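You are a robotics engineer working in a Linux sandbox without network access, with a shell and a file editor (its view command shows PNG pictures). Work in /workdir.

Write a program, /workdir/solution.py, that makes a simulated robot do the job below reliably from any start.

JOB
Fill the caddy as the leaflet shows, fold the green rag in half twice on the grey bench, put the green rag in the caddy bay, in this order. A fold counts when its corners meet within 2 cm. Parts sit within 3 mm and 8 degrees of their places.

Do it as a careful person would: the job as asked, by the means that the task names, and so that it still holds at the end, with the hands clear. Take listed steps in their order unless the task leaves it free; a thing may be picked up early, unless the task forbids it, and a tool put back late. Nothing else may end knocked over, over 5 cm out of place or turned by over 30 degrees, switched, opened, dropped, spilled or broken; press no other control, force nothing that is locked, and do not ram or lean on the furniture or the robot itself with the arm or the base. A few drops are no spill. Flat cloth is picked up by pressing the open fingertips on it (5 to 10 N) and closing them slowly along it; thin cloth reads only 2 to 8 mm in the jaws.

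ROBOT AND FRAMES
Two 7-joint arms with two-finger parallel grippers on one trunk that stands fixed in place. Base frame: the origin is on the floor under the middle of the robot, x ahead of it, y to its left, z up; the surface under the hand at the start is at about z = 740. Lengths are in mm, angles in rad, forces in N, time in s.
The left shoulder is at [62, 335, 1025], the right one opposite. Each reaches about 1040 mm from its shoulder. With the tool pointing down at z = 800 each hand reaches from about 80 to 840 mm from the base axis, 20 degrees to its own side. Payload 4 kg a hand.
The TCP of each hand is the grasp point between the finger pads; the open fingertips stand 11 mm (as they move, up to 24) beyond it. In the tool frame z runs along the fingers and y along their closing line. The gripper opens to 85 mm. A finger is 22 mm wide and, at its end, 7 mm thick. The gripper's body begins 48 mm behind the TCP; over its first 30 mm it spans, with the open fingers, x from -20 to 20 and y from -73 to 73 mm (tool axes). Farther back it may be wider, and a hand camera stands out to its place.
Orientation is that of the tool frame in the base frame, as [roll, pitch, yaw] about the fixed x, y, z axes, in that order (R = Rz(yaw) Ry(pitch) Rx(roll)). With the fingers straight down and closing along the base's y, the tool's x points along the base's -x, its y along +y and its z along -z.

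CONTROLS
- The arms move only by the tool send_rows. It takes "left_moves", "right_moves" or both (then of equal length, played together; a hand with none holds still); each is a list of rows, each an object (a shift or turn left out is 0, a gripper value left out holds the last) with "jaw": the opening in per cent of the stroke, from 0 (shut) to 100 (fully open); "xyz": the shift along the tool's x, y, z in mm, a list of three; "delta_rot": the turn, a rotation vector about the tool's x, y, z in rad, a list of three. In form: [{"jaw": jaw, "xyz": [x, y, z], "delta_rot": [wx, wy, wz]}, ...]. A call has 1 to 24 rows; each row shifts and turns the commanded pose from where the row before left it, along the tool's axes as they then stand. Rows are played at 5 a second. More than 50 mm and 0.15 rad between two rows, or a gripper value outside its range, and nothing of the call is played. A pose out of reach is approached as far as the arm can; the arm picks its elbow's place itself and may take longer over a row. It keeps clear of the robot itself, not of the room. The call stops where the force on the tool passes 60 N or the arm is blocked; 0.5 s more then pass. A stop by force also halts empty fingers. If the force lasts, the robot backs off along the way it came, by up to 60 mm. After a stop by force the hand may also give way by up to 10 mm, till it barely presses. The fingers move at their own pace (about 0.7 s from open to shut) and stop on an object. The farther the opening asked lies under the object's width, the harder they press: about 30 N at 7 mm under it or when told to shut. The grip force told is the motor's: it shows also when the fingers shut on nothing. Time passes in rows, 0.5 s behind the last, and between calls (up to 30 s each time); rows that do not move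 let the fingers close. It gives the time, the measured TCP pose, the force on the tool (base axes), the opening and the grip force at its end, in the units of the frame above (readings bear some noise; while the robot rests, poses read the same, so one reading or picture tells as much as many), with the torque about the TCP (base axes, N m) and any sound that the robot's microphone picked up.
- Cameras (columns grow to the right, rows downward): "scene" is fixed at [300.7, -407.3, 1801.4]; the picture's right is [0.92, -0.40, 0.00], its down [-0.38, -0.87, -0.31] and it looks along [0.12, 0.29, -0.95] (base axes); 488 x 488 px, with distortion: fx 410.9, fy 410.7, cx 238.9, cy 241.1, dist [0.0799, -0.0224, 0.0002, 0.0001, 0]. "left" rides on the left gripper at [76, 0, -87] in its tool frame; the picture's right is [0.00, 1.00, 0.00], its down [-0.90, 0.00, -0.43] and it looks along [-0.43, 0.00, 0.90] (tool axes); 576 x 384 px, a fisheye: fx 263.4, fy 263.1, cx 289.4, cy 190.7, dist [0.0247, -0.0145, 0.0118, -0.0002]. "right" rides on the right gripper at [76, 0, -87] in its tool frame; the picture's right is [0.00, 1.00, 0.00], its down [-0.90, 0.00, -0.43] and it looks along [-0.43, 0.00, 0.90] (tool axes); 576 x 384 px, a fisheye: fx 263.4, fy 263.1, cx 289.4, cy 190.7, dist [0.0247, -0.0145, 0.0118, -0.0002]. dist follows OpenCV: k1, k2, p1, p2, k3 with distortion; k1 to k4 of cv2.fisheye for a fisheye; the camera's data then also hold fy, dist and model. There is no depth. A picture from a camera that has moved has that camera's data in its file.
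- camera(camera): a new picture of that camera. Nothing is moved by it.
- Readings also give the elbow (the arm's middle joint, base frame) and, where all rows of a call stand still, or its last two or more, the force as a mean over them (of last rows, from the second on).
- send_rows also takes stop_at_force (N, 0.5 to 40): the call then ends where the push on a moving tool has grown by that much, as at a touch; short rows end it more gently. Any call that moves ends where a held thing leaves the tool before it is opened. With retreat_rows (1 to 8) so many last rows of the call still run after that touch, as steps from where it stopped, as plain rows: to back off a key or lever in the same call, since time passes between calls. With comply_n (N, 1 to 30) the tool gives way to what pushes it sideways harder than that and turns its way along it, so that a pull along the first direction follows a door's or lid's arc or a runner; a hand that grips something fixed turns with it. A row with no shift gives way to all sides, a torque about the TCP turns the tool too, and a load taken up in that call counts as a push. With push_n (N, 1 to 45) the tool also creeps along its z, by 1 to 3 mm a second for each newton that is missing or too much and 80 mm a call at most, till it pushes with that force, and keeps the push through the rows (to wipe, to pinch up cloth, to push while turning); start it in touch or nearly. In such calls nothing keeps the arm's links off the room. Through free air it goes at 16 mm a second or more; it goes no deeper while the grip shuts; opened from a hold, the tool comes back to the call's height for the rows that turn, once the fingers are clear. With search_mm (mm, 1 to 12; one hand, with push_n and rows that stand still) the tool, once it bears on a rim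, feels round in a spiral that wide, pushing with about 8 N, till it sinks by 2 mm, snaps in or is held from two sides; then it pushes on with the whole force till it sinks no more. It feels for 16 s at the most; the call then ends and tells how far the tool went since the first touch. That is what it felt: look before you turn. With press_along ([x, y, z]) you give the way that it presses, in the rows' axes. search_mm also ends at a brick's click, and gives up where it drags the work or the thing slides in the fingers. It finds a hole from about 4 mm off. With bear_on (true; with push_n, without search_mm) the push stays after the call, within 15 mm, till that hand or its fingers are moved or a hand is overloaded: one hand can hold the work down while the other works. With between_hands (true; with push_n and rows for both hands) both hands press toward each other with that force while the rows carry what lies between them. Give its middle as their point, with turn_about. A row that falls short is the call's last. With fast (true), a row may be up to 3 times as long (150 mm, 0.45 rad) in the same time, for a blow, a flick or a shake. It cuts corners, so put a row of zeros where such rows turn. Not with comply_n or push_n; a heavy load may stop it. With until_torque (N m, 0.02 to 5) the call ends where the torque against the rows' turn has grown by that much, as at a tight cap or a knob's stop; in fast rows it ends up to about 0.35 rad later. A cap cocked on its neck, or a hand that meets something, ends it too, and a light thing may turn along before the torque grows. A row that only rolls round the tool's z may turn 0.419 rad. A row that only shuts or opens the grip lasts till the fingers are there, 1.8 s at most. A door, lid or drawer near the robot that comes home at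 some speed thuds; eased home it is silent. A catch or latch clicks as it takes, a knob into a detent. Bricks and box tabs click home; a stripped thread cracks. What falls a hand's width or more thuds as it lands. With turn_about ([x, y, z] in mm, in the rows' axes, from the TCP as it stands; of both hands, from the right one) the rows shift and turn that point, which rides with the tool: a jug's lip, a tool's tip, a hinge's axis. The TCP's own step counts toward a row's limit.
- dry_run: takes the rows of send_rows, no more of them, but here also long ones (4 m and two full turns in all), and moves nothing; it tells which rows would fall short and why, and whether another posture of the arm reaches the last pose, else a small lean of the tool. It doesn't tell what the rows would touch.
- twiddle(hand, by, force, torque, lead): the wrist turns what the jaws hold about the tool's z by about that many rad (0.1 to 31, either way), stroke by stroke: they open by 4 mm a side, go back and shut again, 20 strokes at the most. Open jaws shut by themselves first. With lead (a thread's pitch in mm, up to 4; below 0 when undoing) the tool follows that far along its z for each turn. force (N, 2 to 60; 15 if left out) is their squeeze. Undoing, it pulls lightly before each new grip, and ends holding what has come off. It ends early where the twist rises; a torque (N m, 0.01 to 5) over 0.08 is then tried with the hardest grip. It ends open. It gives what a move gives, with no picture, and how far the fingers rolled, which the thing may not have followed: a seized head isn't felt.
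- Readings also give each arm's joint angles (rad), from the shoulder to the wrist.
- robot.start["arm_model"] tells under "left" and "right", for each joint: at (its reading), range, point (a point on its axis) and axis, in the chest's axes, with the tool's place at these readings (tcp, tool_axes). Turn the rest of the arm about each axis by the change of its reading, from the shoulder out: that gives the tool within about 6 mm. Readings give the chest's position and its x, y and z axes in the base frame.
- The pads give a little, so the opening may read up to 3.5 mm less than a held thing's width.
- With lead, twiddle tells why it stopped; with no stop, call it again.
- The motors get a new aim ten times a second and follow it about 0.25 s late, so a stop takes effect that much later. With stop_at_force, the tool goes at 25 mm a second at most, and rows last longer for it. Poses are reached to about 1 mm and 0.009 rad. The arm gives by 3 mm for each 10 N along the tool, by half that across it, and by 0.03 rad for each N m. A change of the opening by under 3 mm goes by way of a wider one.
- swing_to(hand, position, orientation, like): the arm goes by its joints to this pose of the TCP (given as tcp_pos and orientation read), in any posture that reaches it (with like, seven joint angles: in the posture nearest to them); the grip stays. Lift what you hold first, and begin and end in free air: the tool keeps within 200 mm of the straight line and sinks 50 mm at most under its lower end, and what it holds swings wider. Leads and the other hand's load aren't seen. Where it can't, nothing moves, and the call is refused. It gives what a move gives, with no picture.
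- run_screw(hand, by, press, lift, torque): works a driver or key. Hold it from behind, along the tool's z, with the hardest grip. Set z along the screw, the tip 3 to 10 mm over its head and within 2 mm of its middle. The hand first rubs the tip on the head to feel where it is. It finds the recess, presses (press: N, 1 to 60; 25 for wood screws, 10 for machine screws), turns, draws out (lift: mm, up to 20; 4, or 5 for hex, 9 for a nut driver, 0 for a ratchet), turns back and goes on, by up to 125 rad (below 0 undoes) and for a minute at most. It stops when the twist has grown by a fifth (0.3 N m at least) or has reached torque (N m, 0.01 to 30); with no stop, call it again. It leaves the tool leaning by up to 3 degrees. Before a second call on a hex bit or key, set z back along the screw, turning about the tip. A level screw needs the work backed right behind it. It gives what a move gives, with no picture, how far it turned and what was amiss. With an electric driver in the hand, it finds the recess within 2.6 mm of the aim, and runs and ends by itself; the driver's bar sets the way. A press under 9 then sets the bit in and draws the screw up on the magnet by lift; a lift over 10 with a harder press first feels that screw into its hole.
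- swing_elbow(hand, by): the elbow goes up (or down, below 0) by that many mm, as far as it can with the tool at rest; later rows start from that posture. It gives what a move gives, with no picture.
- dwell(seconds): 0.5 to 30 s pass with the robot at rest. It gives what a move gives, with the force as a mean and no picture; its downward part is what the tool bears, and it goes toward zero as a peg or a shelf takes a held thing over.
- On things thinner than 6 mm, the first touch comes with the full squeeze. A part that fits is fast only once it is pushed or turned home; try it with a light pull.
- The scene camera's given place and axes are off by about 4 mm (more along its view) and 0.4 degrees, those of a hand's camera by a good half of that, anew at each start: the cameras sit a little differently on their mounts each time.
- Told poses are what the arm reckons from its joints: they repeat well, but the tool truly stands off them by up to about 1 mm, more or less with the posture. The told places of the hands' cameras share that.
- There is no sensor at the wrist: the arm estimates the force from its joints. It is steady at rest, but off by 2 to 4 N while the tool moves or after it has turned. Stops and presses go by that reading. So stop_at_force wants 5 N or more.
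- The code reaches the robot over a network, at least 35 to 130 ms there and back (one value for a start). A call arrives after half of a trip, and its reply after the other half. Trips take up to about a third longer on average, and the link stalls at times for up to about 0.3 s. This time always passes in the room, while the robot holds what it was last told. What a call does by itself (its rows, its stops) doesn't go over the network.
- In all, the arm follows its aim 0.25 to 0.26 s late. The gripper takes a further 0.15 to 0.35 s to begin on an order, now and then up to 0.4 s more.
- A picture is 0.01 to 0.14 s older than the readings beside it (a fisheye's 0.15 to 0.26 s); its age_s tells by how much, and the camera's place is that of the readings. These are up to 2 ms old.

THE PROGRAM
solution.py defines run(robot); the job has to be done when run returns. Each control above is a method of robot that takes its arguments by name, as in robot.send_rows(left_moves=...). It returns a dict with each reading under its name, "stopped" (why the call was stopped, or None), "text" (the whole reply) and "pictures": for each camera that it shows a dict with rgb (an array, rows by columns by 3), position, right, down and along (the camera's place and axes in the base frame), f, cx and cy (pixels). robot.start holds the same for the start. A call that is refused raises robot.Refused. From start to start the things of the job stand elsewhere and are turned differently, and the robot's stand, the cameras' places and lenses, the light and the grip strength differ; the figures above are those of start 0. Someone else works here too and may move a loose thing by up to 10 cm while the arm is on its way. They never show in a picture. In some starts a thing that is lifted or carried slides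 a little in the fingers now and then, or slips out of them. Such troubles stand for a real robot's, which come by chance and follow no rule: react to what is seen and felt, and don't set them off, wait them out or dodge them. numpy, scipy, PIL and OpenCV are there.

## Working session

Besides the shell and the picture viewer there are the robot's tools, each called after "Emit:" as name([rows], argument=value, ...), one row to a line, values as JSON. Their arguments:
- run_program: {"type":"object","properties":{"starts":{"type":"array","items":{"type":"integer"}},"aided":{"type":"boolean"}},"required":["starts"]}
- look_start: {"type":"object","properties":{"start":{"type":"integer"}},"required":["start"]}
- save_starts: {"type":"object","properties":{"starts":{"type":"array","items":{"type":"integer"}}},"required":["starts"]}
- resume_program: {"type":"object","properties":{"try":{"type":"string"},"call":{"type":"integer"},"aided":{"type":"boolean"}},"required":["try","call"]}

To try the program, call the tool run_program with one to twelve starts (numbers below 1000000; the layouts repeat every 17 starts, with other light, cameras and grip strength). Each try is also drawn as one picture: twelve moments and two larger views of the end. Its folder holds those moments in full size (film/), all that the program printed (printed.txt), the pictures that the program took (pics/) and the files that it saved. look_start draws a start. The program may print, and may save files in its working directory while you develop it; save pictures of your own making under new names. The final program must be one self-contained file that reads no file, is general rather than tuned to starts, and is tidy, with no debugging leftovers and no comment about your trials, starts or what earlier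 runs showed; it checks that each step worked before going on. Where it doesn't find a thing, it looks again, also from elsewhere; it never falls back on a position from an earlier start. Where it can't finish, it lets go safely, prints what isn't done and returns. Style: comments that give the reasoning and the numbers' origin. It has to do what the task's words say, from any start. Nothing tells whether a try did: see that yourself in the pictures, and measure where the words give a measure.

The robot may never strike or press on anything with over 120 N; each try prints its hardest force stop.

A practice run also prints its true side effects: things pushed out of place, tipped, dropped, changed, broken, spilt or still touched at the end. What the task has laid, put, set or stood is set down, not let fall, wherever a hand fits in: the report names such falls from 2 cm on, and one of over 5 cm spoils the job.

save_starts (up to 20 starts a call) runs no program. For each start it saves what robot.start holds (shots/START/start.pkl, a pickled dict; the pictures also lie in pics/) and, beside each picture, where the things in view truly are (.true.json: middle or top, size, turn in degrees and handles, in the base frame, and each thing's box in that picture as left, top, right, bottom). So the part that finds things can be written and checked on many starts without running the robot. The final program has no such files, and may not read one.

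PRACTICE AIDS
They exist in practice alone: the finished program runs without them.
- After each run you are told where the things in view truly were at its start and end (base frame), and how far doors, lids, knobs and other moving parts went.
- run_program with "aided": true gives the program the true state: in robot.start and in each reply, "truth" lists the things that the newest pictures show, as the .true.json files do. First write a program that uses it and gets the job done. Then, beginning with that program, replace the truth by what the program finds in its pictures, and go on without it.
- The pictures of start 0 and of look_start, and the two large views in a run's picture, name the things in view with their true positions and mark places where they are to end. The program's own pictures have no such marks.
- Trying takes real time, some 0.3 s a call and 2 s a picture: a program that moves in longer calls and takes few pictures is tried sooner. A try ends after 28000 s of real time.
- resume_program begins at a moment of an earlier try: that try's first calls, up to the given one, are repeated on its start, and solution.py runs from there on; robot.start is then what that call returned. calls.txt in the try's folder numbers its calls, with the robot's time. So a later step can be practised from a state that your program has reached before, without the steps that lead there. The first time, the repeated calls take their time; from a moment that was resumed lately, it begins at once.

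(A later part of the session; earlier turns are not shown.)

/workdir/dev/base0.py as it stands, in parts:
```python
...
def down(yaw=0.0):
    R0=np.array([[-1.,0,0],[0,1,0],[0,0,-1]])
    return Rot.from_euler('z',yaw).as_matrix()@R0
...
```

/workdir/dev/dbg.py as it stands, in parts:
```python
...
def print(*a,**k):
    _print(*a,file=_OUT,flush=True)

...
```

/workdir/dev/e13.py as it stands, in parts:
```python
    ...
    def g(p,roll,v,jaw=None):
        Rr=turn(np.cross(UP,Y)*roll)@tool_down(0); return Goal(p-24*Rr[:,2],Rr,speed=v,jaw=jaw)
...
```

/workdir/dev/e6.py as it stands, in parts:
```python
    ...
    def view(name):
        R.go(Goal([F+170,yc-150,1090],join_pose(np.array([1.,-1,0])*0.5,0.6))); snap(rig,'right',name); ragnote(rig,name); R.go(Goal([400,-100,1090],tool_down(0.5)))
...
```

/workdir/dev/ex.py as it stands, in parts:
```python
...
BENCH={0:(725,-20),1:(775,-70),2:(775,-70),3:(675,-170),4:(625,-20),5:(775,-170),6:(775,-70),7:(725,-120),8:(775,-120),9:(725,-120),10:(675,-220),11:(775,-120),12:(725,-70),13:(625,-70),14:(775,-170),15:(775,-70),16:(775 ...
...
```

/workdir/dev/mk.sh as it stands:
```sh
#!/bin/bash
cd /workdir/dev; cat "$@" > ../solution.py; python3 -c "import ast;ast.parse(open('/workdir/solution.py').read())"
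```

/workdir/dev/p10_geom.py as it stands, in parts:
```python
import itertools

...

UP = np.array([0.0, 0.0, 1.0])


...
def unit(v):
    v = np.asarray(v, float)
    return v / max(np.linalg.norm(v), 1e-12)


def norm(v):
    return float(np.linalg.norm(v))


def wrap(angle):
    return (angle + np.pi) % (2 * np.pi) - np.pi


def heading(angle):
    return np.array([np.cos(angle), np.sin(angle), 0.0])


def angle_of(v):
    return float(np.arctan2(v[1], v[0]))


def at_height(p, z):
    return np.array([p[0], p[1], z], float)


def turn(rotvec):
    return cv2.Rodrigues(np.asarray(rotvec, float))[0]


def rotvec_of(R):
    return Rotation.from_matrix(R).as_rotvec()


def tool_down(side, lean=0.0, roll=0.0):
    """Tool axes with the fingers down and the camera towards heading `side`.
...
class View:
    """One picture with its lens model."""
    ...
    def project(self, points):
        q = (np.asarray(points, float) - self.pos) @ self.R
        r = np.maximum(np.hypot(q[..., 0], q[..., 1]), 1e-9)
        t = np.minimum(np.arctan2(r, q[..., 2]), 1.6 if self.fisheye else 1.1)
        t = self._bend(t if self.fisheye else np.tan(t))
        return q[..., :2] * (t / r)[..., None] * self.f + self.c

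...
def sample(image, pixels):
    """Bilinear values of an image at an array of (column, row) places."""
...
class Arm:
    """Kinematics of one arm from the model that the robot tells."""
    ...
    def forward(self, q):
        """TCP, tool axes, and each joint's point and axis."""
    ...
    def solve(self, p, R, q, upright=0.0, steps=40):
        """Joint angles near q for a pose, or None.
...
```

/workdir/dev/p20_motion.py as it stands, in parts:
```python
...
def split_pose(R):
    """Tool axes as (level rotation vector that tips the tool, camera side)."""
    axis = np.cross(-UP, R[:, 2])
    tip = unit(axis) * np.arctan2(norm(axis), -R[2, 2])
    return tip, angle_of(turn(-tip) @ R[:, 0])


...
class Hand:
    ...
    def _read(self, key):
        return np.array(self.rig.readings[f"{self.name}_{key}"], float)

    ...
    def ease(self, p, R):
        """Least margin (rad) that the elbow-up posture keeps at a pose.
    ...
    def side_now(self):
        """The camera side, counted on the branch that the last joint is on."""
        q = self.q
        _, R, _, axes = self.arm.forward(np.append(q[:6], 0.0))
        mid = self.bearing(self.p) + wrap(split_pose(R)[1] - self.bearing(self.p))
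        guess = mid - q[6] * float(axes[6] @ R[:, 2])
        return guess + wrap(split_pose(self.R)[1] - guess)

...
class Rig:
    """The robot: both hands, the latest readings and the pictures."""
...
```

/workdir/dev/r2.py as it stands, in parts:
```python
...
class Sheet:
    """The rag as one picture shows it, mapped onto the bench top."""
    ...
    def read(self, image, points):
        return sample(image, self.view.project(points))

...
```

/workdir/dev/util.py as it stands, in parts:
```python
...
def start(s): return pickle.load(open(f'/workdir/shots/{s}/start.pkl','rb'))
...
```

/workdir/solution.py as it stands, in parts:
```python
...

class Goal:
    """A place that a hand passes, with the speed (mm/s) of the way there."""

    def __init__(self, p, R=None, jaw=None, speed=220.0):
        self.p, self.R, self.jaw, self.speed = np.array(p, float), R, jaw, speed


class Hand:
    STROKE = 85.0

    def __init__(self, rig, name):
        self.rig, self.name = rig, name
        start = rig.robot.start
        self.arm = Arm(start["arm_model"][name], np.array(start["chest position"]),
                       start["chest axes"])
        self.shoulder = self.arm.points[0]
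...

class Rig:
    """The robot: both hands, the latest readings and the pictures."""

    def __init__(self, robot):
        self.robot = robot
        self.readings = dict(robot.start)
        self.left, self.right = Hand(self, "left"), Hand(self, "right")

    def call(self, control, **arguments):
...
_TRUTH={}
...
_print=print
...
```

View /workdir/tmp/m.png

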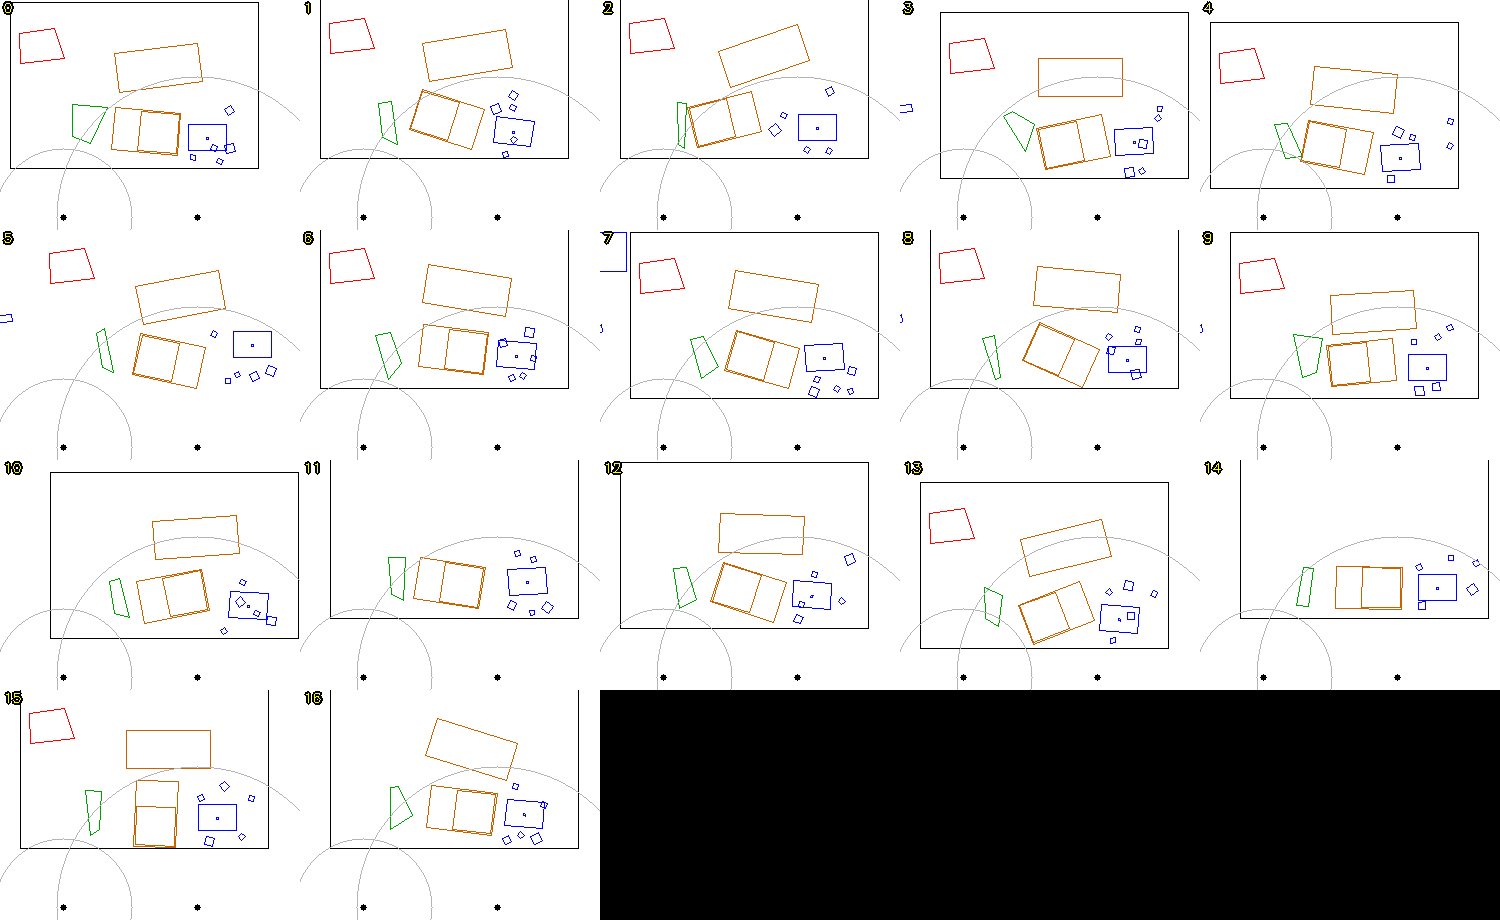

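```bash
cd /workdir; python3 - <<'E'
import sys; sys.path.insert(0,'dev')
from util import *
exec(open('dev/p20_motion.py').read()); exec(open('dev/r2.py').read())
np.set_printoptions(precision=0,suppress=True,linewidth=220)
for f in ['016_start15/v1','016_start15/v2','014_start9/v10']:
    p,t=pickle.load(open(f'runs/{f}.pkl','rb')); v=View(p); s=Sheet(v)
    c=np.array([x for x in t if x['name']=='green rag'][0]['own_corners']); print(f,c.tolist(),v.pos)
    rgb=v.rgb.astype(np.float32)
    for name,u in (('near',-X),('left',Y),('right',-Y)):
        w=np.cross(UP,u); prof=[]; es=[]
        for k in np.arange(-60,60,3.):
            o=s.middle+w*k-(X*20 if name!='near' else 0); d=np.arange(0,200,.5); g=s.read(s.green,o+d[:,None]*u)
            if np.median(g[:100])<0.7*s.level: continue
            e=d[np.nonzero(g>0.5*s.level)[0].max()]; es.append((o+e*u)@u)
            prof.append(s.read(rgb,o+(e+np.arange(-56,20,2.))[:,None]*u))
        P=np.median(prof,0); print(name,np.median(es)); print('  R',P[:12,0],P[24:,0]); print('  G',P[:12,1],P[24:,1]); print('  B',P[:12,2],P[24:,2])
E
```

```text
016_start15/v1 [[639.0, 75.0, 747.0], [418.0, 83.0, 746.0], [428.0, 379.0, 741.0], [642.0, 345.0, 759.0]] [ 589.  220. 1238.]
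near -422.91227688289075
  R [ 93.  93.  95. 104. 127. 156. 171. 165. 139. 112.  97.  94.] [ 93.  92.  94. 101. 121. 146. 165. 174. 175. 174. 173. 172. 172. 172.]
  G [145. 144. 143. 147. 158. 177. 188. 185. 168. 151. 144. 146.] [144. 144. 143. 144. 150. 162. 169. 171. 169. 169. 169. 168. 168. 168.]
  B [ 93.  93.  94.  99. 116. 140. 153. 149. 127. 106.  95.  93.] [ 93.  93.  94.  99. 115. 137. 154. 162. 163. 161. 162. 160. 160. 160.]
left 374.1141706573792
  R [100. 101. 104. 118. 145. 174. 180. 168. 138. 113. 103. 100.] [101. 101. 103. 107. 127. 159. 183. 192. 195. 196. 196. 196. 198. 199.]
  G [152. 152. 151. 158. 174. 194. 198. 190. 170. 156. 151. 152.] [154. 154. 154. 153. 160. 176. 186. 189. 189. 189. 189. 190. 192. 192.]
  B [ 99.  99. 101. 110. 133. 157. 162. 152. 126. 107. 100.  99.] [100. 100. 101. 105. 121. 149. 170. 179. 180. 180. 181. 182. 183. 184.]
right -87.11417065737919
  R [ 89.  91.  97. 116. 150. 170. 168. 146. 117.  99.  94.  93.] [ 88.  89.  95. 115. 143. 164. 171. 167. 161. 156. 156. 156. 155. 155.]
  G [140. 140. 141. 151. 173. 187. 186. 172. 153. 144. 143. 143.] [137. 137. 139. 149. 167. 178. 179. 170. 159. 152. 150. 150. 149. 149.]
  B [ 89.  90.  93. 107. 136. 152. 151. 132. 109.  95.  92.  92.] [ 86.  87.  91. 106. 129. 146. 152. 150. 145. 142. 141. 142. 142. 142.]
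016_start15/v2 [[464.0, 64.0, 741.0], [460.0, 66.0, 749.0], [459.0, 361.0, 741.0], [467.0, 356.0, 741.0]] [ 558.  214. 1138.]
near -457.258064516129
  R [ 91.  91.  93. 110. 150. 173. 174. 147. 110.  92.  92.  91.] [ 89.  91.  91.  93. 110. 135. 150. 155. 158. 161. 167. 171. 171. 171.]
  G [141. 141. 139. 147. 173. 186. 186. 171. 148. 140. 142. 142.] [138. 139. 139. 137. 139. 147. 150. 151. 152. 156. 162. 165. 166. 165.]
  B [ 91.  91.  90. 102. 136. 154. 154. 133. 104.  91.  91.  91.] [ 89.  90.  89.  92. 105. 128. 140. 145. 147. 149. 155. 158. 159. 158.]
left 361.1625310173697
  R [ 94.  93.  94. 108. 141. 167. 173. 157. 121.  98.  94.  95.] [100. 102. 101. 105. 124. 156. 177. 184. 187. 188. 190. 191. 192. 192.]
  G [145. 144. 141. 146. 166. 181. 185. 179. 154. 144. 144. 145.] [151. 152. 152. 150. 155. 171. 178. 178. 180. 181. 183. 184. 186. 185.]
  B [ 94.  92.  92. 102. 128. 149. 154. 142. 112.  95.  93.  94.] [100. 101. 100. 103. 118. 147. 165. 170. 172. 174. 176. 177. 178. 178.]
right -72.66253101736973
  R [ 87.  88.  92. 115. 152. 169. 161. 133.  99.  87.  86.  87.] [ 84.  83.  86. 102. 135. 155. 160. 157. 148. 139. 139. 140. 140. 140.]
  G [136. 136. 136. 147. 173. 182. 177. 155. 135. 133. 134. 136.] [132. 129. 130. 135. 156. 168. 168. 159. 146. 136. 133. 135. 134. 134.]
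  B [ 87.  86.  89. 105. 137. 150. 143. 119.  93.  85.  85.  87.] [ 82.  81.  82.  94. 121. 137. 140. 137. 131. 125. 126. 128. 128. 128.]
014_start9/v10 [[471.0, 107.0, 741.0], [619.0, 180.0, 743.0], [602.0, 317.0, 748.0], [453.0, 374.0, 741.0]] [ 531.  251. 1207.]
near -462.91186700575963
  R [106. 107. 113. 132. 170. 183. 172. 137. 110. 105. 105. 104.] [104. 104. 104. 119. 155. 180. 189. 184. 177. 176. 175. 177. 179. 181.]
  G [164. 164. 164. 172. 198. 206. 202. 177. 163. 162. 163. 162.] [162. 162. 159. 165. 187. 202. 204. 195. 182. 179. 178. 178. 180. 182.]
  B [102. 103. 106. 121. 152. 162. 155. 125. 104. 101. 102. 101.] [102. 101.  99. 110. 138. 160. 166. 164. 161. 161. 161. 164. 165. 167.]
left 392.0323696611564
  R [111. 110. 111. 111. 114. 134. 173. 194. 191. 151. 120. 114.] [116. 115. 115. 116. 135. 174. 198. 203. 204. 204. 206. 207. 209. 209.]
  G [170. 169. 169. 169. 170. 180. 204. 219. 215. 191. 171. 169.] [173. 175. 173. 169. 173. 195. 205. 204. 205. 206. 205. 208. 209. 211.]
  B [108. 107. 107. 107. 110. 124. 155. 174. 170. 137. 112. 109.] [113. 112. 111. 113. 127. 162. 183. 186. 186. 187. 189. 190. 192. 192.]
right -118.7823696611564
  R [104. 104. 109. 130. 174. 190. 182. 150. 116. 106. 105. 105.] [103. 103. 104. 119. 154. 182. 190. 188. 175. 169. 170. 173. 175. 178.]
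  G [162. 161. 161. 172. 201. 212. 207. 186. 165. 162. 163. 163.] [160. 160. 158. 164. 187. 203. 206. 200. 180. 171. 170. 173. 175. 177.]
  B [100. 100. 103. 118. 155. 169. 161. 135. 108. 101. 101. 101.] [ 99. 100. 100. 110. 139. 161. 167. 167. 156. 152. 154. 157. 158. 161.]
```

```bash
cd /workdir; python3 - <<'E'
import sys; sys.path.insert(0,'dev')
from util import *
exec(open('dev/p20_motion.py').read())
np.set_printoptions(precision=1,suppress=True,linewidth=220)
class Rb: pass
for s in range(17):
    r=Rb(); r.start=start(s); rig=Rig(r); out=[]
    for h in (rig.left,rig.right):
        out.append(f"{h.p.round().astype(int)} side {h.side_now():.1f} tip {norm(split_pose(h.R)[0]):.1f} q {h.q} el {h._read('elbow').round().astype(int)} e {h.ease(h.p,h.R):.2f}")
    print(s,' | '.join(out))
E
grep -h swing runs/*/calls.txt | wc -l; grep -l swing runs/*/calls.txt
```

```text
0 [ 539   67 1082] side -3.1 tip 0.0 q [ 0.3  0.6 -0.4  0.9  0.2  1.6  2.5] el [ 290  258 1370] e 0.12 | [ 531 -410 1002] side -3.1 tip 0.0 q [ 0.4  0.6  1.   1.5 -0.5  1.4 -2.6] el [ 270 -246 1380] e -0.23
1 [ 448  101 1055] side -3.1 tip 0.0 q [ 0.2  0.4 -0.4  1.4  0.2  1.4  2.5] el [ 210  299 1417] e 0.15 | [ 519 -285  991] side 3.1 tip 0.0 q [-0.5  0.6 -1.   1.5  0.5  1.3  2.6] el [ 260 -449 1375] e -0.28
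2 [ 434  149 1073] side -3.1 tip 0.0 q [-0.   0.3 -0.6  1.5  0.2  1.4  2.5] el [ 187  337 1426] e 0.07 | [ 479 -257  993] side 3.1 tip 0.0 q [-0.4  0.5 -0.9  1.6  0.4  1.2  2.6] el [ 228 -419 1400] e -0.21
3 [ 456  -65 1093] side -3.1 tip 0.0 q [ 0.8  0.6  0.1  0.8 -0.1  1.7  2.4] el [ 229  151 1366] e 0.29 | [ 511 -552  997] side -3.1 tip 0.0 q [ 0.   0.6  0.8  1.4 -0.4  1.4 -2.3] el [ 292 -337 1376] e 0.06
4 [ 453   78 1027] side -3.1 tip 0.0 q [ 0.3  0.4 -0.4  1.4  0.2  1.3  2.4] el [ 229  288 1408] e 0.19 | [ 472 -268 1054] side 3.1 tip 0.0 q [-0.7  0.6 -1.4  1.5  0.6  1.5  2.4] el [ 240 -480 1374] e -0.24
5 [376   5 987] side -3.1 tip 0.0 q [ 0.9  0.4  0.1  1.6 -0.1  1.2  2.4] el [ 166  207 1413] e 0.42 | [ 494 -499 1062] side -3.1 tip 0.0 q [ 0.2  0.5  0.9  1.4 -0.3  1.5 -2.5] el [ 248 -307 1401] e -0.03
6 [ 538   76 1014] side -3.1 tip 0.0 q [ 0.2  0.6 -0.5  1.1  0.3  1.4  2.5] el [ 300  276 1366] e 0.11 | [ 464 -283 1038] side 3.1 tip 0.0 q [-0.7  0.6 -1.5  1.6  0.6  1.5  2.4] el [ 239 -503 1364] e -0.27
7 [ 376  -15 1026] side -3.1 tip 0.0 q [ 0.7  0.4 -0.1  1.4  0.   1.3  2.3] el [ 184  222 1412] e 0.45 | [ 520 -543  989] side -3.1 tip 0.0 q [ 0.   0.6  0.8  1.4 -0.4  1.3 -2.4] el [ 300 -331 1371] e 0.03
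8 [ 453   76 1084] side -3.1 tip 0.0 q [ 0.4  0.4 -0.3  1.3  0.1  1.5  2.5] el [ 214  280 1413] e 0.19 | [ 540 -370  997] side -3.1 tip 0.0 q [ 0.5  0.6  0.9  1.5 -0.5  1.3 -2.7] el [ 267 -232 1378] e -0.32
9 [ 543   27 1068] side -3.1 tip 0.0 q [ 0.4  0.7 -0.4  0.8  0.2  1.6  2.4] el [ 306  231 1352] e 0.18 | [ 221 -640 1016] side -3.1 tip 0.0 q [-0.5  0.2  0.7  1.8 -0.1  1.2 -1.9] el [ 117 -367 1440] e 0.58
10 [ 539  -73 1030] side -3.1 tip 0.0 q [ 0.6  0.9 -0.4  0.6  0.3  1.7  2.3] el [ 327  157 1300] e 0.23 | [ 467 -577 1064] side -3.1 tip 0.0 q [-0.2  0.4  0.6  1.3 -0.2  1.5 -2.4] el [ 233 -370 1407] e 0.15
11 [ 528  131 1009] side -3.1 tip 0.0 q [ 0.   0.6 -0.6  1.3  0.3  1.4  2.5] el [ 288  325 1378] e 0.02 | [ 444 -314 1079] side 3.1 tip 0.0 q [-0.9  0.6 -1.5  1.5  0.6  1.6  2.5] el [ 196 -508 1381] e -0.34
12 [ 504  202 1047] side -3.1 tip 0.0 q [-0.1  0.4 -0.6  1.4  0.2  1.4  2.7] el [ 232  352 1408] e -0.10 | [ 414 -201 1088] side 3.1 tip 0.0 q [-0.5  0.4 -1.3  1.5  0.4  1.5  2.4] el [ 185 -415 1418] e -0.04
13 [ 542   36 1073] side -3.1 tip 0.0 q [ 0.4  0.7 -0.3  0.9  0.2  1.6  2.5] el [ 294  227 1359] e 0.16 | [ 475 -410 1053] side -3.1 tip 0.0 q [ 0.6  0.4  1.2  1.5 -0.4  1.4 -2.5] el [ 213 -240 1406] e -0.21
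14 [ 375   31 1013] side -3.1 tip 0.0 q [ 0.7  0.3 -0.1  1.6  0.   1.2  2.3] el [ 170  248 1423] e 0.38 | [ 206 -648 1040] side -3.1 tip 0.0 q [-0.7  0.1  0.5  1.8 -0.1  1.3 -1.9] el [  95 -369 1442] e 0.64
15 [ 375   23 1000] side -3.1 tip 0.0 q [ 0.4  0.4 -0.5  1.6  0.2  1.2  2.2] el [ 206  266 1414] e 0.39 | [ 494 -373 1036] side -3.1 tip 0.0 q [ 0.7  0.5  1.2  1.5 -0.5  1.4 -2.6] el [ 228 -211 1392] e -0.30
16 [ 451   89 1048] side -3.1 tip 0.0 q [ 0.3  0.4 -0.4  1.4  0.1  1.4  2.5] el [ 215  289 1414] e 0.17 | [ 422 -342 1091] side 3.1 tip 0.0 q [ 2.1 -0.7  1.3  1.6  0.6  1.7  2.4] el [ 186 -547 1363] e -0.35
10
runs/005_start0/calls.txt
runs/005_start12/calls.txt
runs/005_start16/calls.txt
runs/005_start4/calls.txt
runs/005_start9/calls.txt
```

```bash
cd /workdir; mkdir -p dev/old; mv dev/e[0-9]*.py dev/r1.py dev/base0.py dev/ex.py dev/old/; cp dev/r2.py dev/p20_motion.py dev/dbg.py dev/old/
python3 - <<'E'
s=open('/workdir/dev/p10_geom.py').read()
s=s.replace('UP = np.array([0.0, 0.0, 1.0])\n','AHEAD, LEFT, UP = np.eye(3)\nBENCH = 740.0  # height of the bench top, as the task tells it\n')
open('/workdir/dev/p10_geom.py','w').write(s)
E
cat > dev/p20_motion.py <<'E'


# --------------------------------------------------------------- obstacles

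class Box:
    def __init__(self, foot, size, yaw=0.0):
        self.half = np.array(size, float) / 2
        self.middle = np.array(foot, float) + UP * self.half[2]
        self.axes = turn(UP * yaw)

    def distance(self, points):
        d = np.abs((points - self.middle) @ self.axes) - self.half
        return np.linalg.norm(np.maximum(d, 0), axis=-1) + np.minimum(d.max(-1), 0)


class Rod:
    def __init__(self, foot, axis, length, radius):
        self.axis, self.half, self.radius = axis, length / 2, radius
        self.middle = foot + axis * self.half

    def distance(self, points):
        along = (points - self.middle) @ self.axis
        out = np.linalg.norm(points - self.middle - along[..., None] * self.axis, axis=-1)
        a, b = np.abs(along) - self.half, out - self.radius
        return np.hypot(np.maximum(a, 0), np.maximum(b, 0)) + np.minimum(np.maximum(a, b), 0)


class Room:
    """What is known to stand about, as named lists of solids."""

    def __init__(self):
        self.solids = {}

    def gap(self, balls, touching=()):
        """Least distance of balls (x, y, z, radius) from the solids, and whose it is."""
        gaps = [(float((solid.distance(balls[..., :3]) - balls[..., 3]).min()), name)
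                for name, solids in self.solids.items() if name not in touching
                for solid in solids]
        return min(gaps, default=(np.inf, None))


# ------------------------------------------------------------------ motion

class Trouble(Exception):
    """A step went wrong in a way that calls for a new look and a new try."""


def split_pose(R):
    """Tool axes as (level rotation vector that tips the tool, camera side)."""
    axis = np.cross(-UP, R[:, 2])
    tip = unit(axis) * np.arctan2(norm(axis), -R[2, 2])
    return tip, angle_of(turn(-tip) @ R[:, 0])


def join_pose(tip, side):
    return turn(tip) @ tool_down(side)


def finger_length(width):
    """How far the fingertips stand beyond the TCP: 11 mm open, 24 mm shut, on an arc."""
    return float(np.interp(width, [0, 20, 42, 65, 85], [24.5, 24, 22.5, 18, 11]))


def gripper_balls(width):
    """The hand as balls (x, y, z, radius) in the tool frame, fingers first."""
    end, y = finger_length(width), width / 2
    half = [(x, y + 3.5, end - d, 3.5) for x in (-7.5, 0, 7.5) for d in (3.5, 11, 19, 27, 35)]
    for x in (-7, 7):  # the links bulge outwards behind the 38 mm long pads
        half += [(x, y + 8, end - 46, 9), (x, y + 17, end - 61, 13), (x, y / 2 + 35, end - 78, 14),
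                 (x, 54, -78, 17)]
    half += [(0, 24, -68, 20), (56, 25, -153, 29)]
    body = [(0, 0, -68, 20), (0, 0, -108, 41), (0, 0, -145, 41), (0, 0, -185, 39),
            (0, 0, -225, 39), (0, 0, -265, 41), (0, 0, -310, 48),
            (83, 0, -100, 21), (55, 0, -115, 20), (56, 0, -153, 29), (-45, 0, -104, 21)]
    half = np.array(half, float)
    return np.vstack([half, half * [1, -1, 1, 1], body])


class Goal:
    """A pose that a hand passes, with the speed (mm/s) and opening (mm) of the way there."""

    def __init__(self, p, R=None, jaw=None, speed=220.0):
        self.p, self.R, self.jaw, self.speed = np.array(p, float), R, jaw, speed


class Hand:
    STROKE = 85.0
    UPPER, FORE, WRIST = 420.8, 314.4, 309.5  # link lengths of the told arm model
    SHUT = finger_length(0)

    def __init__(self, rig, name):
        self.rig, self.name = rig, name
        start = rig.robot.start
        self.arm = Arm(start["arm_model"][name], np.array(start["chest position"]),
                       start["chest axes"])
        self.shoulder = self.arm.points[1]

    def read(self, key):
        return np.array(self.rig.readings[f"{self.name}_{key}"], float)

    p = property(lambda self: self.read("tcp_pos"))
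    R = property(lambda self: Rotation.from_euler("xyz", self.read("orientation")).as_matrix())
    q = property(lambda self: self.read("joint angles"))
    force = property(lambda self: self.read("force"))
    width = property(lambda self: float(self.read("gripper_width")))
    tip = property(lambda self: self.p + self.SHUT * self.R[:, 2])
    side = property(lambda self: split_pose(self.R)[1])

    def bearing(self, p):
        return angle_of(np.asarray(p) - self.shoulder)

    def elbow(self, wrist):
        """The elbow's highest place for a place of the wrist."""
        line = wrist - self.shoulder
        d = np.clip(norm(line), 150, self.UPPER + self.FORE - 1)
        along = (d * d + self.UPPER ** 2 - self.FORE ** 2) / (2 * d)
        u = unit(line)
        return self.shoulder + along * u + np.sqrt(self.UPPER ** 2 - along ** 2) * unit(UP - u[2] * u)

    def ease(self, p, R):
        """Least margin (rad) that the elbow-up posture keeps at a pose.

        Outside it the wrist flips over or a joint meets its stop (the told
        ranges, less a little), and the arm then swings its elbow into the room.
        """
        wrist = p - self.WRIST * R[:, 2]
        line = wrist - self.shoulder
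        if not 200 < norm(line) < self.UPPER + self.FORE - 1:
            return -1.0
        elbow = self.elbow(wrist)
        along = unit(wrist - elbow)
        across = heading(angle_of(line) + np.pi / 2)
        fold = np.arccos(along @ unit(elbow - self.shoulder))
        bend = np.arccos(np.clip(R[:, 2] @ along, -1, 1))
        swivel = np.arctan2(R[:, 2] @ across, R[:, 2] @ np.cross(across, along))
        roll = np.arctan2(along @ R[:, 1], along @ R[:, 0])
        return float(min(fold - 0.4, 2.4 - fold, bend - 0.25, 1.97 - bend, 1.5 - abs(swivel),
                         2.75 - abs(roll), (norm(line[:2]) - 130) / 200))

    def posture(self, p, R):
        """The elbow-up joint angles for a pose, or None if it is out of reach."""
        seed = [self.arm.axes[0, 2] * self.bearing(p - self.WRIST * R[:, 2]),
                0.6, 0.0, 1.3, 0.0, 1.2, 0.0]
        _, axes, _, joint_axes = self.arm.forward(seed)
        seed[6] = np.sign(joint_axes[6, 2]) * wrap(split_pose(R)[1] - split_pose(axes)[1])
        return self.arm.solve(p, R, seed, upright=0.5)

    def balls(self, p=None, R=None, width=None):
        """Hand and arm as balls in the base frame; as they stand, if no pose is given."""
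        now = p is None
        p, R = (self.p, self.R) if now else (p, R)
        hand = gripper_balls(self.width if width is None else width)
        hand[:, :3] = p + hand[:, :3] @ R.T
        wrist = p - self.WRIST * R[:, 2]
        elbow = self.read("elbow") if now else self.elbow(wrist)
        return np.vstack([hand, np.linspace([*wrist, 46], [*elbow, 50], 8),
                          np.linspace([*elbow, 52], [*self.shoulder, 52], 9)])

    def least_lean(self, place, side, along=None, roll=0.0):
        """The most upright pose with this camera side that the arm takes easily.

        `place` gives the TCP for given tool axes. The tool leans in the upright
        plane of heading `along` (else of the shoulder), and `roll` tips it
        across that.
        """
        along = self.bearing(place(tool_down(side))) if along is None else along
        for lean in sorted(np.arange(-0.9, 0.91, 0.03), key=abs):
            R = turn(heading(along) * roll) @ join_pose(-heading(along + np.pi / 2) * lean, side)
            if self.ease(place(R), R) > 0.08:
                return place(R), R
        raise Trouble(f"the {self.name} hand cannot reach {np.round(place(tool_down(side)))}")

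    def tip_at(self, point, side=None, speed=200.0, jaw=None, **leaning):
        """The goal that brings the shut fingertips to a point."""
        pose = self.least_lean(lambda R: point - self.SHUT * R[:, 2],
                               self.side if side is None else side, **leaning)
        return Goal(*pose, jaw=jaw, speed=speed)

    def aim(self, target, distance, side):
        """The goal from which the camera sees a target clear of the fingers."""
        camera, sight = np.array([76, 0, -87.0]), np.array([-np.sin(0.1), 0, np.cos(0.1)])
        return Goal(*self.least_lean(lambda R: target - R @ (camera + distance * sight), side))

    def legs(self, goals):
        """Start and end of each leg as (place, tip, side).

        Turns go round the way that keeps the last joint off its stops, which
        lie where the camera faces the shoulder.
        """
        q = self.q
        _, R, _, axes = self.arm.forward(np.append(q[:6], 0.0))
        mid = self.bearing(self.p) + wrap(split_pose(R)[1] - self.bearing(self.p))
        wound = mid - q[6] * float(axes[6] @ R[:, 2])
        last = (self.p, split_pose(self.R)[0], wound + wrap(self.side - wound))
        out = []
        for goal in goals:
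            tip, side = last[1:]
            if goal.R is not None:
                tip, side = split_pose(goal.R)
                mid = self.bearing(goal.p - self.WRIST * goal.R[:, 2])
                near = last[2] + wrap(side - last[2])
                side = near if abs(near - last[2]) < 0.3 else mid + wrap(side - mid)
            out.append((last, (goal.p, tip, side)))
            last = out[-1][1]
        return out

    def go(self, *goals, **options):
        return self.rig.go({self: goals}, **options)

    def grip(self, width):
        return self.rig.send({self: [{"jaw": 100 * width / self.STROKE}]})

    def look(self):
        return self.rig.look(self.name)


class Rig:
    """The robot: both hands, the latest readings and what it knows of the room."""

    def __init__(self, robot):
        self.robot = robot
        self.readings = dict(robot.start)
        self.left, self.right = Hand(self, "left"), Hand(self, "right")
        self.hands = (self.left, self.right)
        self.room = Room()

    def call(self, control, **arguments):
        try:
            reply = getattr(self.robot, control)(**arguments)
        except self.robot.Refused as refusal:
            raise Trouble(f"{control} was refused: {refusal}") from None
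        self.readings.update(reply)
        return reply

    def look(self, camera):
        return View(self.call("camera", camera=camera)["pictures"][camera])

    def wait(self, seconds):
        self.call("dwell", seconds=seconds)

    def send(self, rows, **options):
        """Play rows, 24 to a call; gives the reason of a stop, or None."""
        for i in range(0, max(map(len, rows.values())), 24):
            moves = {hand.name + "_moves": r[i:i + 24] for hand, r in rows.items()}
            stopped = self.call("send_rows", **moves, **options)["stopped"]
            if stopped:
                return stopped
        return None

    def gap(self, poses, touching=()):
        """Least clearance, and from what, with hands at poses {hand: (p, R, width)}."""
        a, b = (hand.balls(*poses.get(hand, ())) for hand in self.hands)
        between = np.linalg.norm(a[:, None, :3] - b[:, :3], axis=2) - a[:, None, 3] - b[:, 3]
        moving = np.vstack([balls for hand, balls in zip(self.hands, (a, b)) if hand in poses])
        # The arm's own guard keeps about 20 mm, and its elbow is not quite where reckoned.
        return min((float(between.min()) - 25, "other arm"), self.room.gap(moving, touching))

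    def path(self, plan):
        """Poses {hand: (p, R, width)}, row by row, that lead hands in step through goals."""
        legs = {hand: hand.legs(goals) for hand, goals in plan.items()}
        width = {hand: hand.width for hand in plan}
        for i in range(len(next(iter(plan.values())))):
            count = 1
            for hand, goals in plan.items():
                a, b = legs[hand][i]
                turning = np.hypot(norm(b[1] - a[1]), b[2] - a[2])
                step = min(goals[i].speed / 5, 48.0)  # 5 rows a second, 50 mm and 0.15 rad a row
                count = max(count, int(np.ceil(max(norm(b[0] - a[0]) / step, turning / 0.125))))
                width[hand] = width[hand] if goals[i].jaw is None else goals[i].jaw
            for t in np.arange(1, count + 1) / count:
                poses = {}
                for hand in plan:
                    p, tip, side = (a + t * (b - a) for a, b in zip(*legs[hand][i]))
                    poses[hand] = (p, join_pose(tip, side), width[hand])
                yield poses

    def go(self, plan, touching=(), **options):
        """Lead one or both hands through their goals, unless they would hit something."""
        path = list(self.path(plan))
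        before = {hand: (hand.p, hand.R, hand.width) for hand in plan}
        least = min(self.gap(before, touching)[0] - 1, 0)
        rows = {hand: [] for hand in plan}
        for poses in path:
            gap, name = self.gap(poses, touching)
            if gap < least:
                raise Trouble(f"the way is blocked by the {name}")
            for hand, (p, R, width) in poses.items():
                p0, R0, width0 = before[hand]
                row = {"xyz": (R0.T @ (p - p0)).tolist(), "delta_rot": rotvec_of(R0.T @ R).tolist()}
                if width != width0:
                    row["jaw"] = 100 * width / Hand.STROKE
                rows[hand].append(row)
            before = poses
        stopped = self.send(rows, **options)
        if stopped and "stop_at_force" not in options:
            raise Trouble(stopped)
        if not stopped and any(norm(hand.p - before[hand][0]) > 12 for hand in plan):
            raise Trouble("a move fell short")
        return stopped
E
cat > dev/p50_rag.py <<'E'


# ---------------------------------------------------------- seeing the rag

# The rag's print: six cells a side, each a green field and then a pale line, so
# that one of any two opposite edges ends in a pale hem.
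RAG, CELL, LINE = 297.0, 49.5, 7.0


def tints(view):
    """Log ratios green/red and green/blue, zero on grey things, and log brightness."""
    rgb = cv2.GaussianBlur(view.rgb.astype(np.float32), (0, 0), 0.7) + 6
    red, green, blue = np.moveaxis(np.log(rgb), 2, 0)
    a, b = green - red, green - blue
    grey = (np.abs(a) < 0.22) & (np.abs(b) < 0.25) & (rgb[..., 1] > 60)
    return a - np.median(a[grey]), b - np.median(b[grey]), green


class Corner:
    """One of the rag's own corners, with its edges ahead and back along the outline."""

    def __init__(self, p, ahead, back):
        self.p, self.ahead, self.back = p, ahead, back


class Sheet:
    """The rag as one picture shows it, mapped onto the surface under it."""

    def __init__(self, view, z=BENCH + 2):
        self.view, self.z = view, z
        self.rgb = view.rgb.astype(np.float32)
        self.green = np.minimum(*tints(view)[:2])
        origin = np.array([100.0, -600.0, z])
        x, y = np.meshgrid(np.arange(900.0), np.arange(1400.0), indexing="ij")
        green = self.read(self.green, origin + np.dstack([x, y, 0 * x]))
        core = cv2.erode((green > 0.14).astype(np.uint8), np.ones((9, 9))) > 0
        if core.sum() < 800:
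            raise Trouble("the rag is not in view")
        self.level = float(np.median(green[core]))
        mask = cv2.morphologyEx((green > 0.45 * self.level).astype(np.uint8), cv2.MORPH_OPEN,
                                np.ones((3, 3)))
        mask = cv2.morphologyEx(mask, cv2.MORPH_CLOSE,  # bridges the pale lines
                                cv2.getStructuringElement(cv2.MORPH_ELLIPSE, (21, 21)))
        line = max(cv2.findContours(mask, cv2.RETR_EXTERNAL, cv2.CHAIN_APPROX_NONE)[0],
                   key=cv2.contourArea)
        self.area = cv2.contourArea(line)
        rows, columns = np.nonzero(cv2.drawContours(0 * mask, [line], 0, 1, -1)[::2, ::2])
        self.points = origin + 2.0 * np.column_stack([rows, columns, 0 * rows])
        self.middle = self.points.mean(0)
        ring = ndimage.gaussian_filter1d(line[:, 0, ::-1].astype(float), 1.5, axis=0, mode="wrap")
        if cv2.contourArea(ring.astype(np.float32), True) < 0:
            ring = ring[::-1]
        ring = np.vstack([ring, ring[:1]])
        run = np.append(0, np.cumsum(np.linalg.norm(np.diff(ring, axis=0), axis=1)))
        at = np.arange(0, run[-1], 2.0)  # anticlockwise, a point every 2 mm
        self.outline = origin + np.column_stack([np.interp(at, run, ring[:, 0]),
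                                                 np.interp(at, run, ring[:, 1]), 0 * at])

    def read(self, image, points):
        return sample(image, self.view.project(points))

    def profile(self, image, p, u, steps, half_width):
        """Values at p + steps * u, as the median over a band across u."""
        across = np.arange(-half_width, half_width + 1, 2.0)[:, None, None] * np.cross(UP, u)
        return np.median(self.read(image, p + np.asarray(steps)[:, None] * u + across), axis=0)

    def along(self, i):
        return self.outline[np.asarray(i) % len(self.outline)]

    def end(self, u):
        """The farthest point along u, and the way into the cloth from there."""
        p = self.outline[np.argmax(self.outline @ u)]
        near = self.points[np.linalg.norm(self.points - p, axis=1) < 55]
        return p, unit(near.mean(0) - p)

    def corners(self):
        """Square bends of the outline where the print starts as it does at an edge."""
        def edge(i, j):
            points = self.along(np.arange(i, j, np.sign(j - i)))
            _, spread, axes = np.linalg.svd(points - points.mean(0), full_matrices=False)
            way = axes[0] * np.sign(axes[0] @ (points[-1] - points[0]))
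            return points.mean(0), way, spread[1] / np.sqrt(len(points))

        def cell(p, u, v):
            g = self.profile(self.green, p + 22 * u, v, np.arange(64.0), 15)
            return (min(g[6:35].min(), g[55:].max()) - g[39:52].min()) / max(np.median(g[6:35]), 0.05)

        i = np.arange(len(self.outline))
        a, b = self.along(i + 12) - self.outline, self.along(i - 12) - self.outline
        inner = np.arctan2(np.cross(a, b)[:, 2], (a * b).sum(1)) % (2 * np.pi)
        found = []
        for k in i[(inner == ndimage.minimum_filter1d(inner, 15, mode="wrap")) & (inner < 2.1)]:
            (p, u, bent_u), (q, v, bent_v) = edge(k + 3, k + 26), edge(k - 3, k - 26)
            if abs(u @ v) > 0.35 or max(bent_u, bent_v) > 2.2:
                continue
            p = p + u * np.linalg.solve(np.column_stack([u, -v])[:2], (q - p)[:2])[0]
            if min(cell(p, u, v), cell(p, v, u)) > 0.35 and norm(p - self.outline[k]) < 9:
                found.append(Corner(p, u, v))
        return found

    def pairs(self):
        """Corners that share a free edge; the cloth lies to the left of first to second."""
        return [(a, b) for a, b in itertools.permutations(self.corners(), 2)
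                if 0.8 * RAG < norm(b.p - a.p) < RAG + 15
                and min(unit(b.p - a.p) @ a.ahead, unit(a.p - b.p) @ b.back) > 0.88]

    def pale_line(self, p, u, within=9):
        """The middle of the pale line that crosses the way u near p, or None."""
        steps = np.arange(-within - 6, within + 6.1, 0.5)
        g = ndimage.gaussian_filter1d(self.profile(self.green, p, u, steps, 14), 3)
        k = int(np.argmin(g))
        if abs(steps[k]) > within or g[k] > 0.72 * min(g[:k].max(), g[k:].max()):
            return None
        return p + steps[k] * u

    def border(self, p, u, half_width=14):
        """Where the green ends on the way u from p, a point within 40 mm of that edge."""
        steps = np.arange(-40, 40, 0.5)
        g = self.profile(self.green, p, u, steps, half_width)
        green = np.nonzero(g > 0.62 * self.level)[0]
        if not len(green):
            raise Trouble("the rag's edge is not where its outline is")
        return p + steps[green.max()] * u

    def hem(self, a, b):
        """Width of pale cloth outside the green along the edge a to b, in line widths."""
        u, steps = np.cross(unit(b - a), UP), np.arange(-56, 19.0)
        starts = [self.border(p, u, 2) for p in np.linspace(a, b, 40)[4:-4]]
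        rgb = np.median([self.profile(self.rgb, p, u, steps, 2) for p in starts], axis=0)
        green, bench = rgb[26:46].mean(0), rgb[-5:].mean(0)
        pale = rgb[:22][np.argmax(rgb[:22, 0])]
        shares = np.linalg.lstsq(np.column_stack([pale - bench, green - bench]), (rgb - bench).T,
                                 rcond=None)[0][0]
        return float(shares[55:65].sum() / max(shares[:22].sum(), 1.0))

    def rectangle(self):
        """Middle, long axis, the two side lengths and the share of it that is green."""
        middle, size, angle = cv2.minAreaRect(self.outline[:, :2].astype(np.float32))
        axis = heading(np.radians(angle) + (np.pi / 2 if size[1] > size[0] else 0))
        return at_height(middle, self.z), axis, max(size), min(size), self.area / np.prod(size)

    def midline(self, a, b):
        """Ends of the middle line that runs beside the free edge a to b.

        None unless the cloth is flat from that edge to well beyond the line: full
        width, and the printed lines at their pitch.
        """
        e = unit(b.p - a.p)
        n = np.cross(UP, e)
        local = np.column_stack([(self.points - a.p) @ e, (self.points - a.p) @ n])
        width = norm(b.p - a.p)
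        covered = 4 * ((local > 0) & (local < [width, 235])).all(1).sum() / (width * 235)
        if abs(width - (RAG - LINE)) > 10 or covered < 0.93:
            return None
        hem = self.hem(a.p, b.p) > 0.45
        ends = []
        for corner, inward, out in ((a, a.back, -e), (b, b.ahead, e)):
            p = self.border(corner.p - 22 * out, -n) - LINE / 2 * n
            for _ in range(3):
                p = self.pale_line(p + CELL * unit(inward + n), n, 6)
                if p is None:
                    return None
            # The middle is one border of the third line: the one away from the hem.
            ends.append(self.border(p + 20 * n, out, 8) - n * (20 + (LINE if hem else -LINE) / 2))
        return ends if abs(norm(ends[1] - ends[0]) - (RAG - LINE)) < 14 else None


# -------------------------------------------------------- handling the rag

class Hold:
    """A grip on cloth at a point of the bench; what is gripped stands along `ridge`.

    As a pinch, both fingertips slide and raise a pleat. As a scoop, the finger
    on the side `scoop` slides on the bench and turns the cloth's edge up against
    the other one, which pins all layers down.
    """

    def __init__(self, hand, p, ridge, width=48.0, scoop=None, thickness=0.0):
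        self.hand, self.p, self.width, self.scoop = hand, at_height(p, BENCH), width, scoop
        side = angle_of(ridge)
        self.reversed = abs(wrap(side - hand.bearing(p))) > 2.5
        self.side = side + np.pi * self.reversed
        roll = 0.0
        if scoop is not None:  # tipped so that both fingers touch at once
            roll = -np.sign(np.cross(heading(self.side), scoop)[2]) * thickness / width

        def place(R):
            lean = R[2, 0]  # a leaning fingertip touches with a corner, 11 mm off its middle
            touch = R @ [-11 * np.clip(lean / 0.15, -1, 1), 0, finger_length(width)]
            return self.p + UP * (4 + thickness / 2) - touch

        self.tcp, self.R = hand.least_lean(place, self.side, along=self.side, roll=roll)

    @property
    def pose(self):
        return self.tcp, self.R, self.width

    def closing(self, count):
        rows = [{"jaw": 100 * w / Hand.STROKE} for w in np.linspace(self.width, 0, count + 1)]
        rows += [{"jaw": 0}, {"jaw": 0}]
        if self.scoop is not None:  # the hand follows, a row late as the fingers are
            for row in rows[2:-1]:
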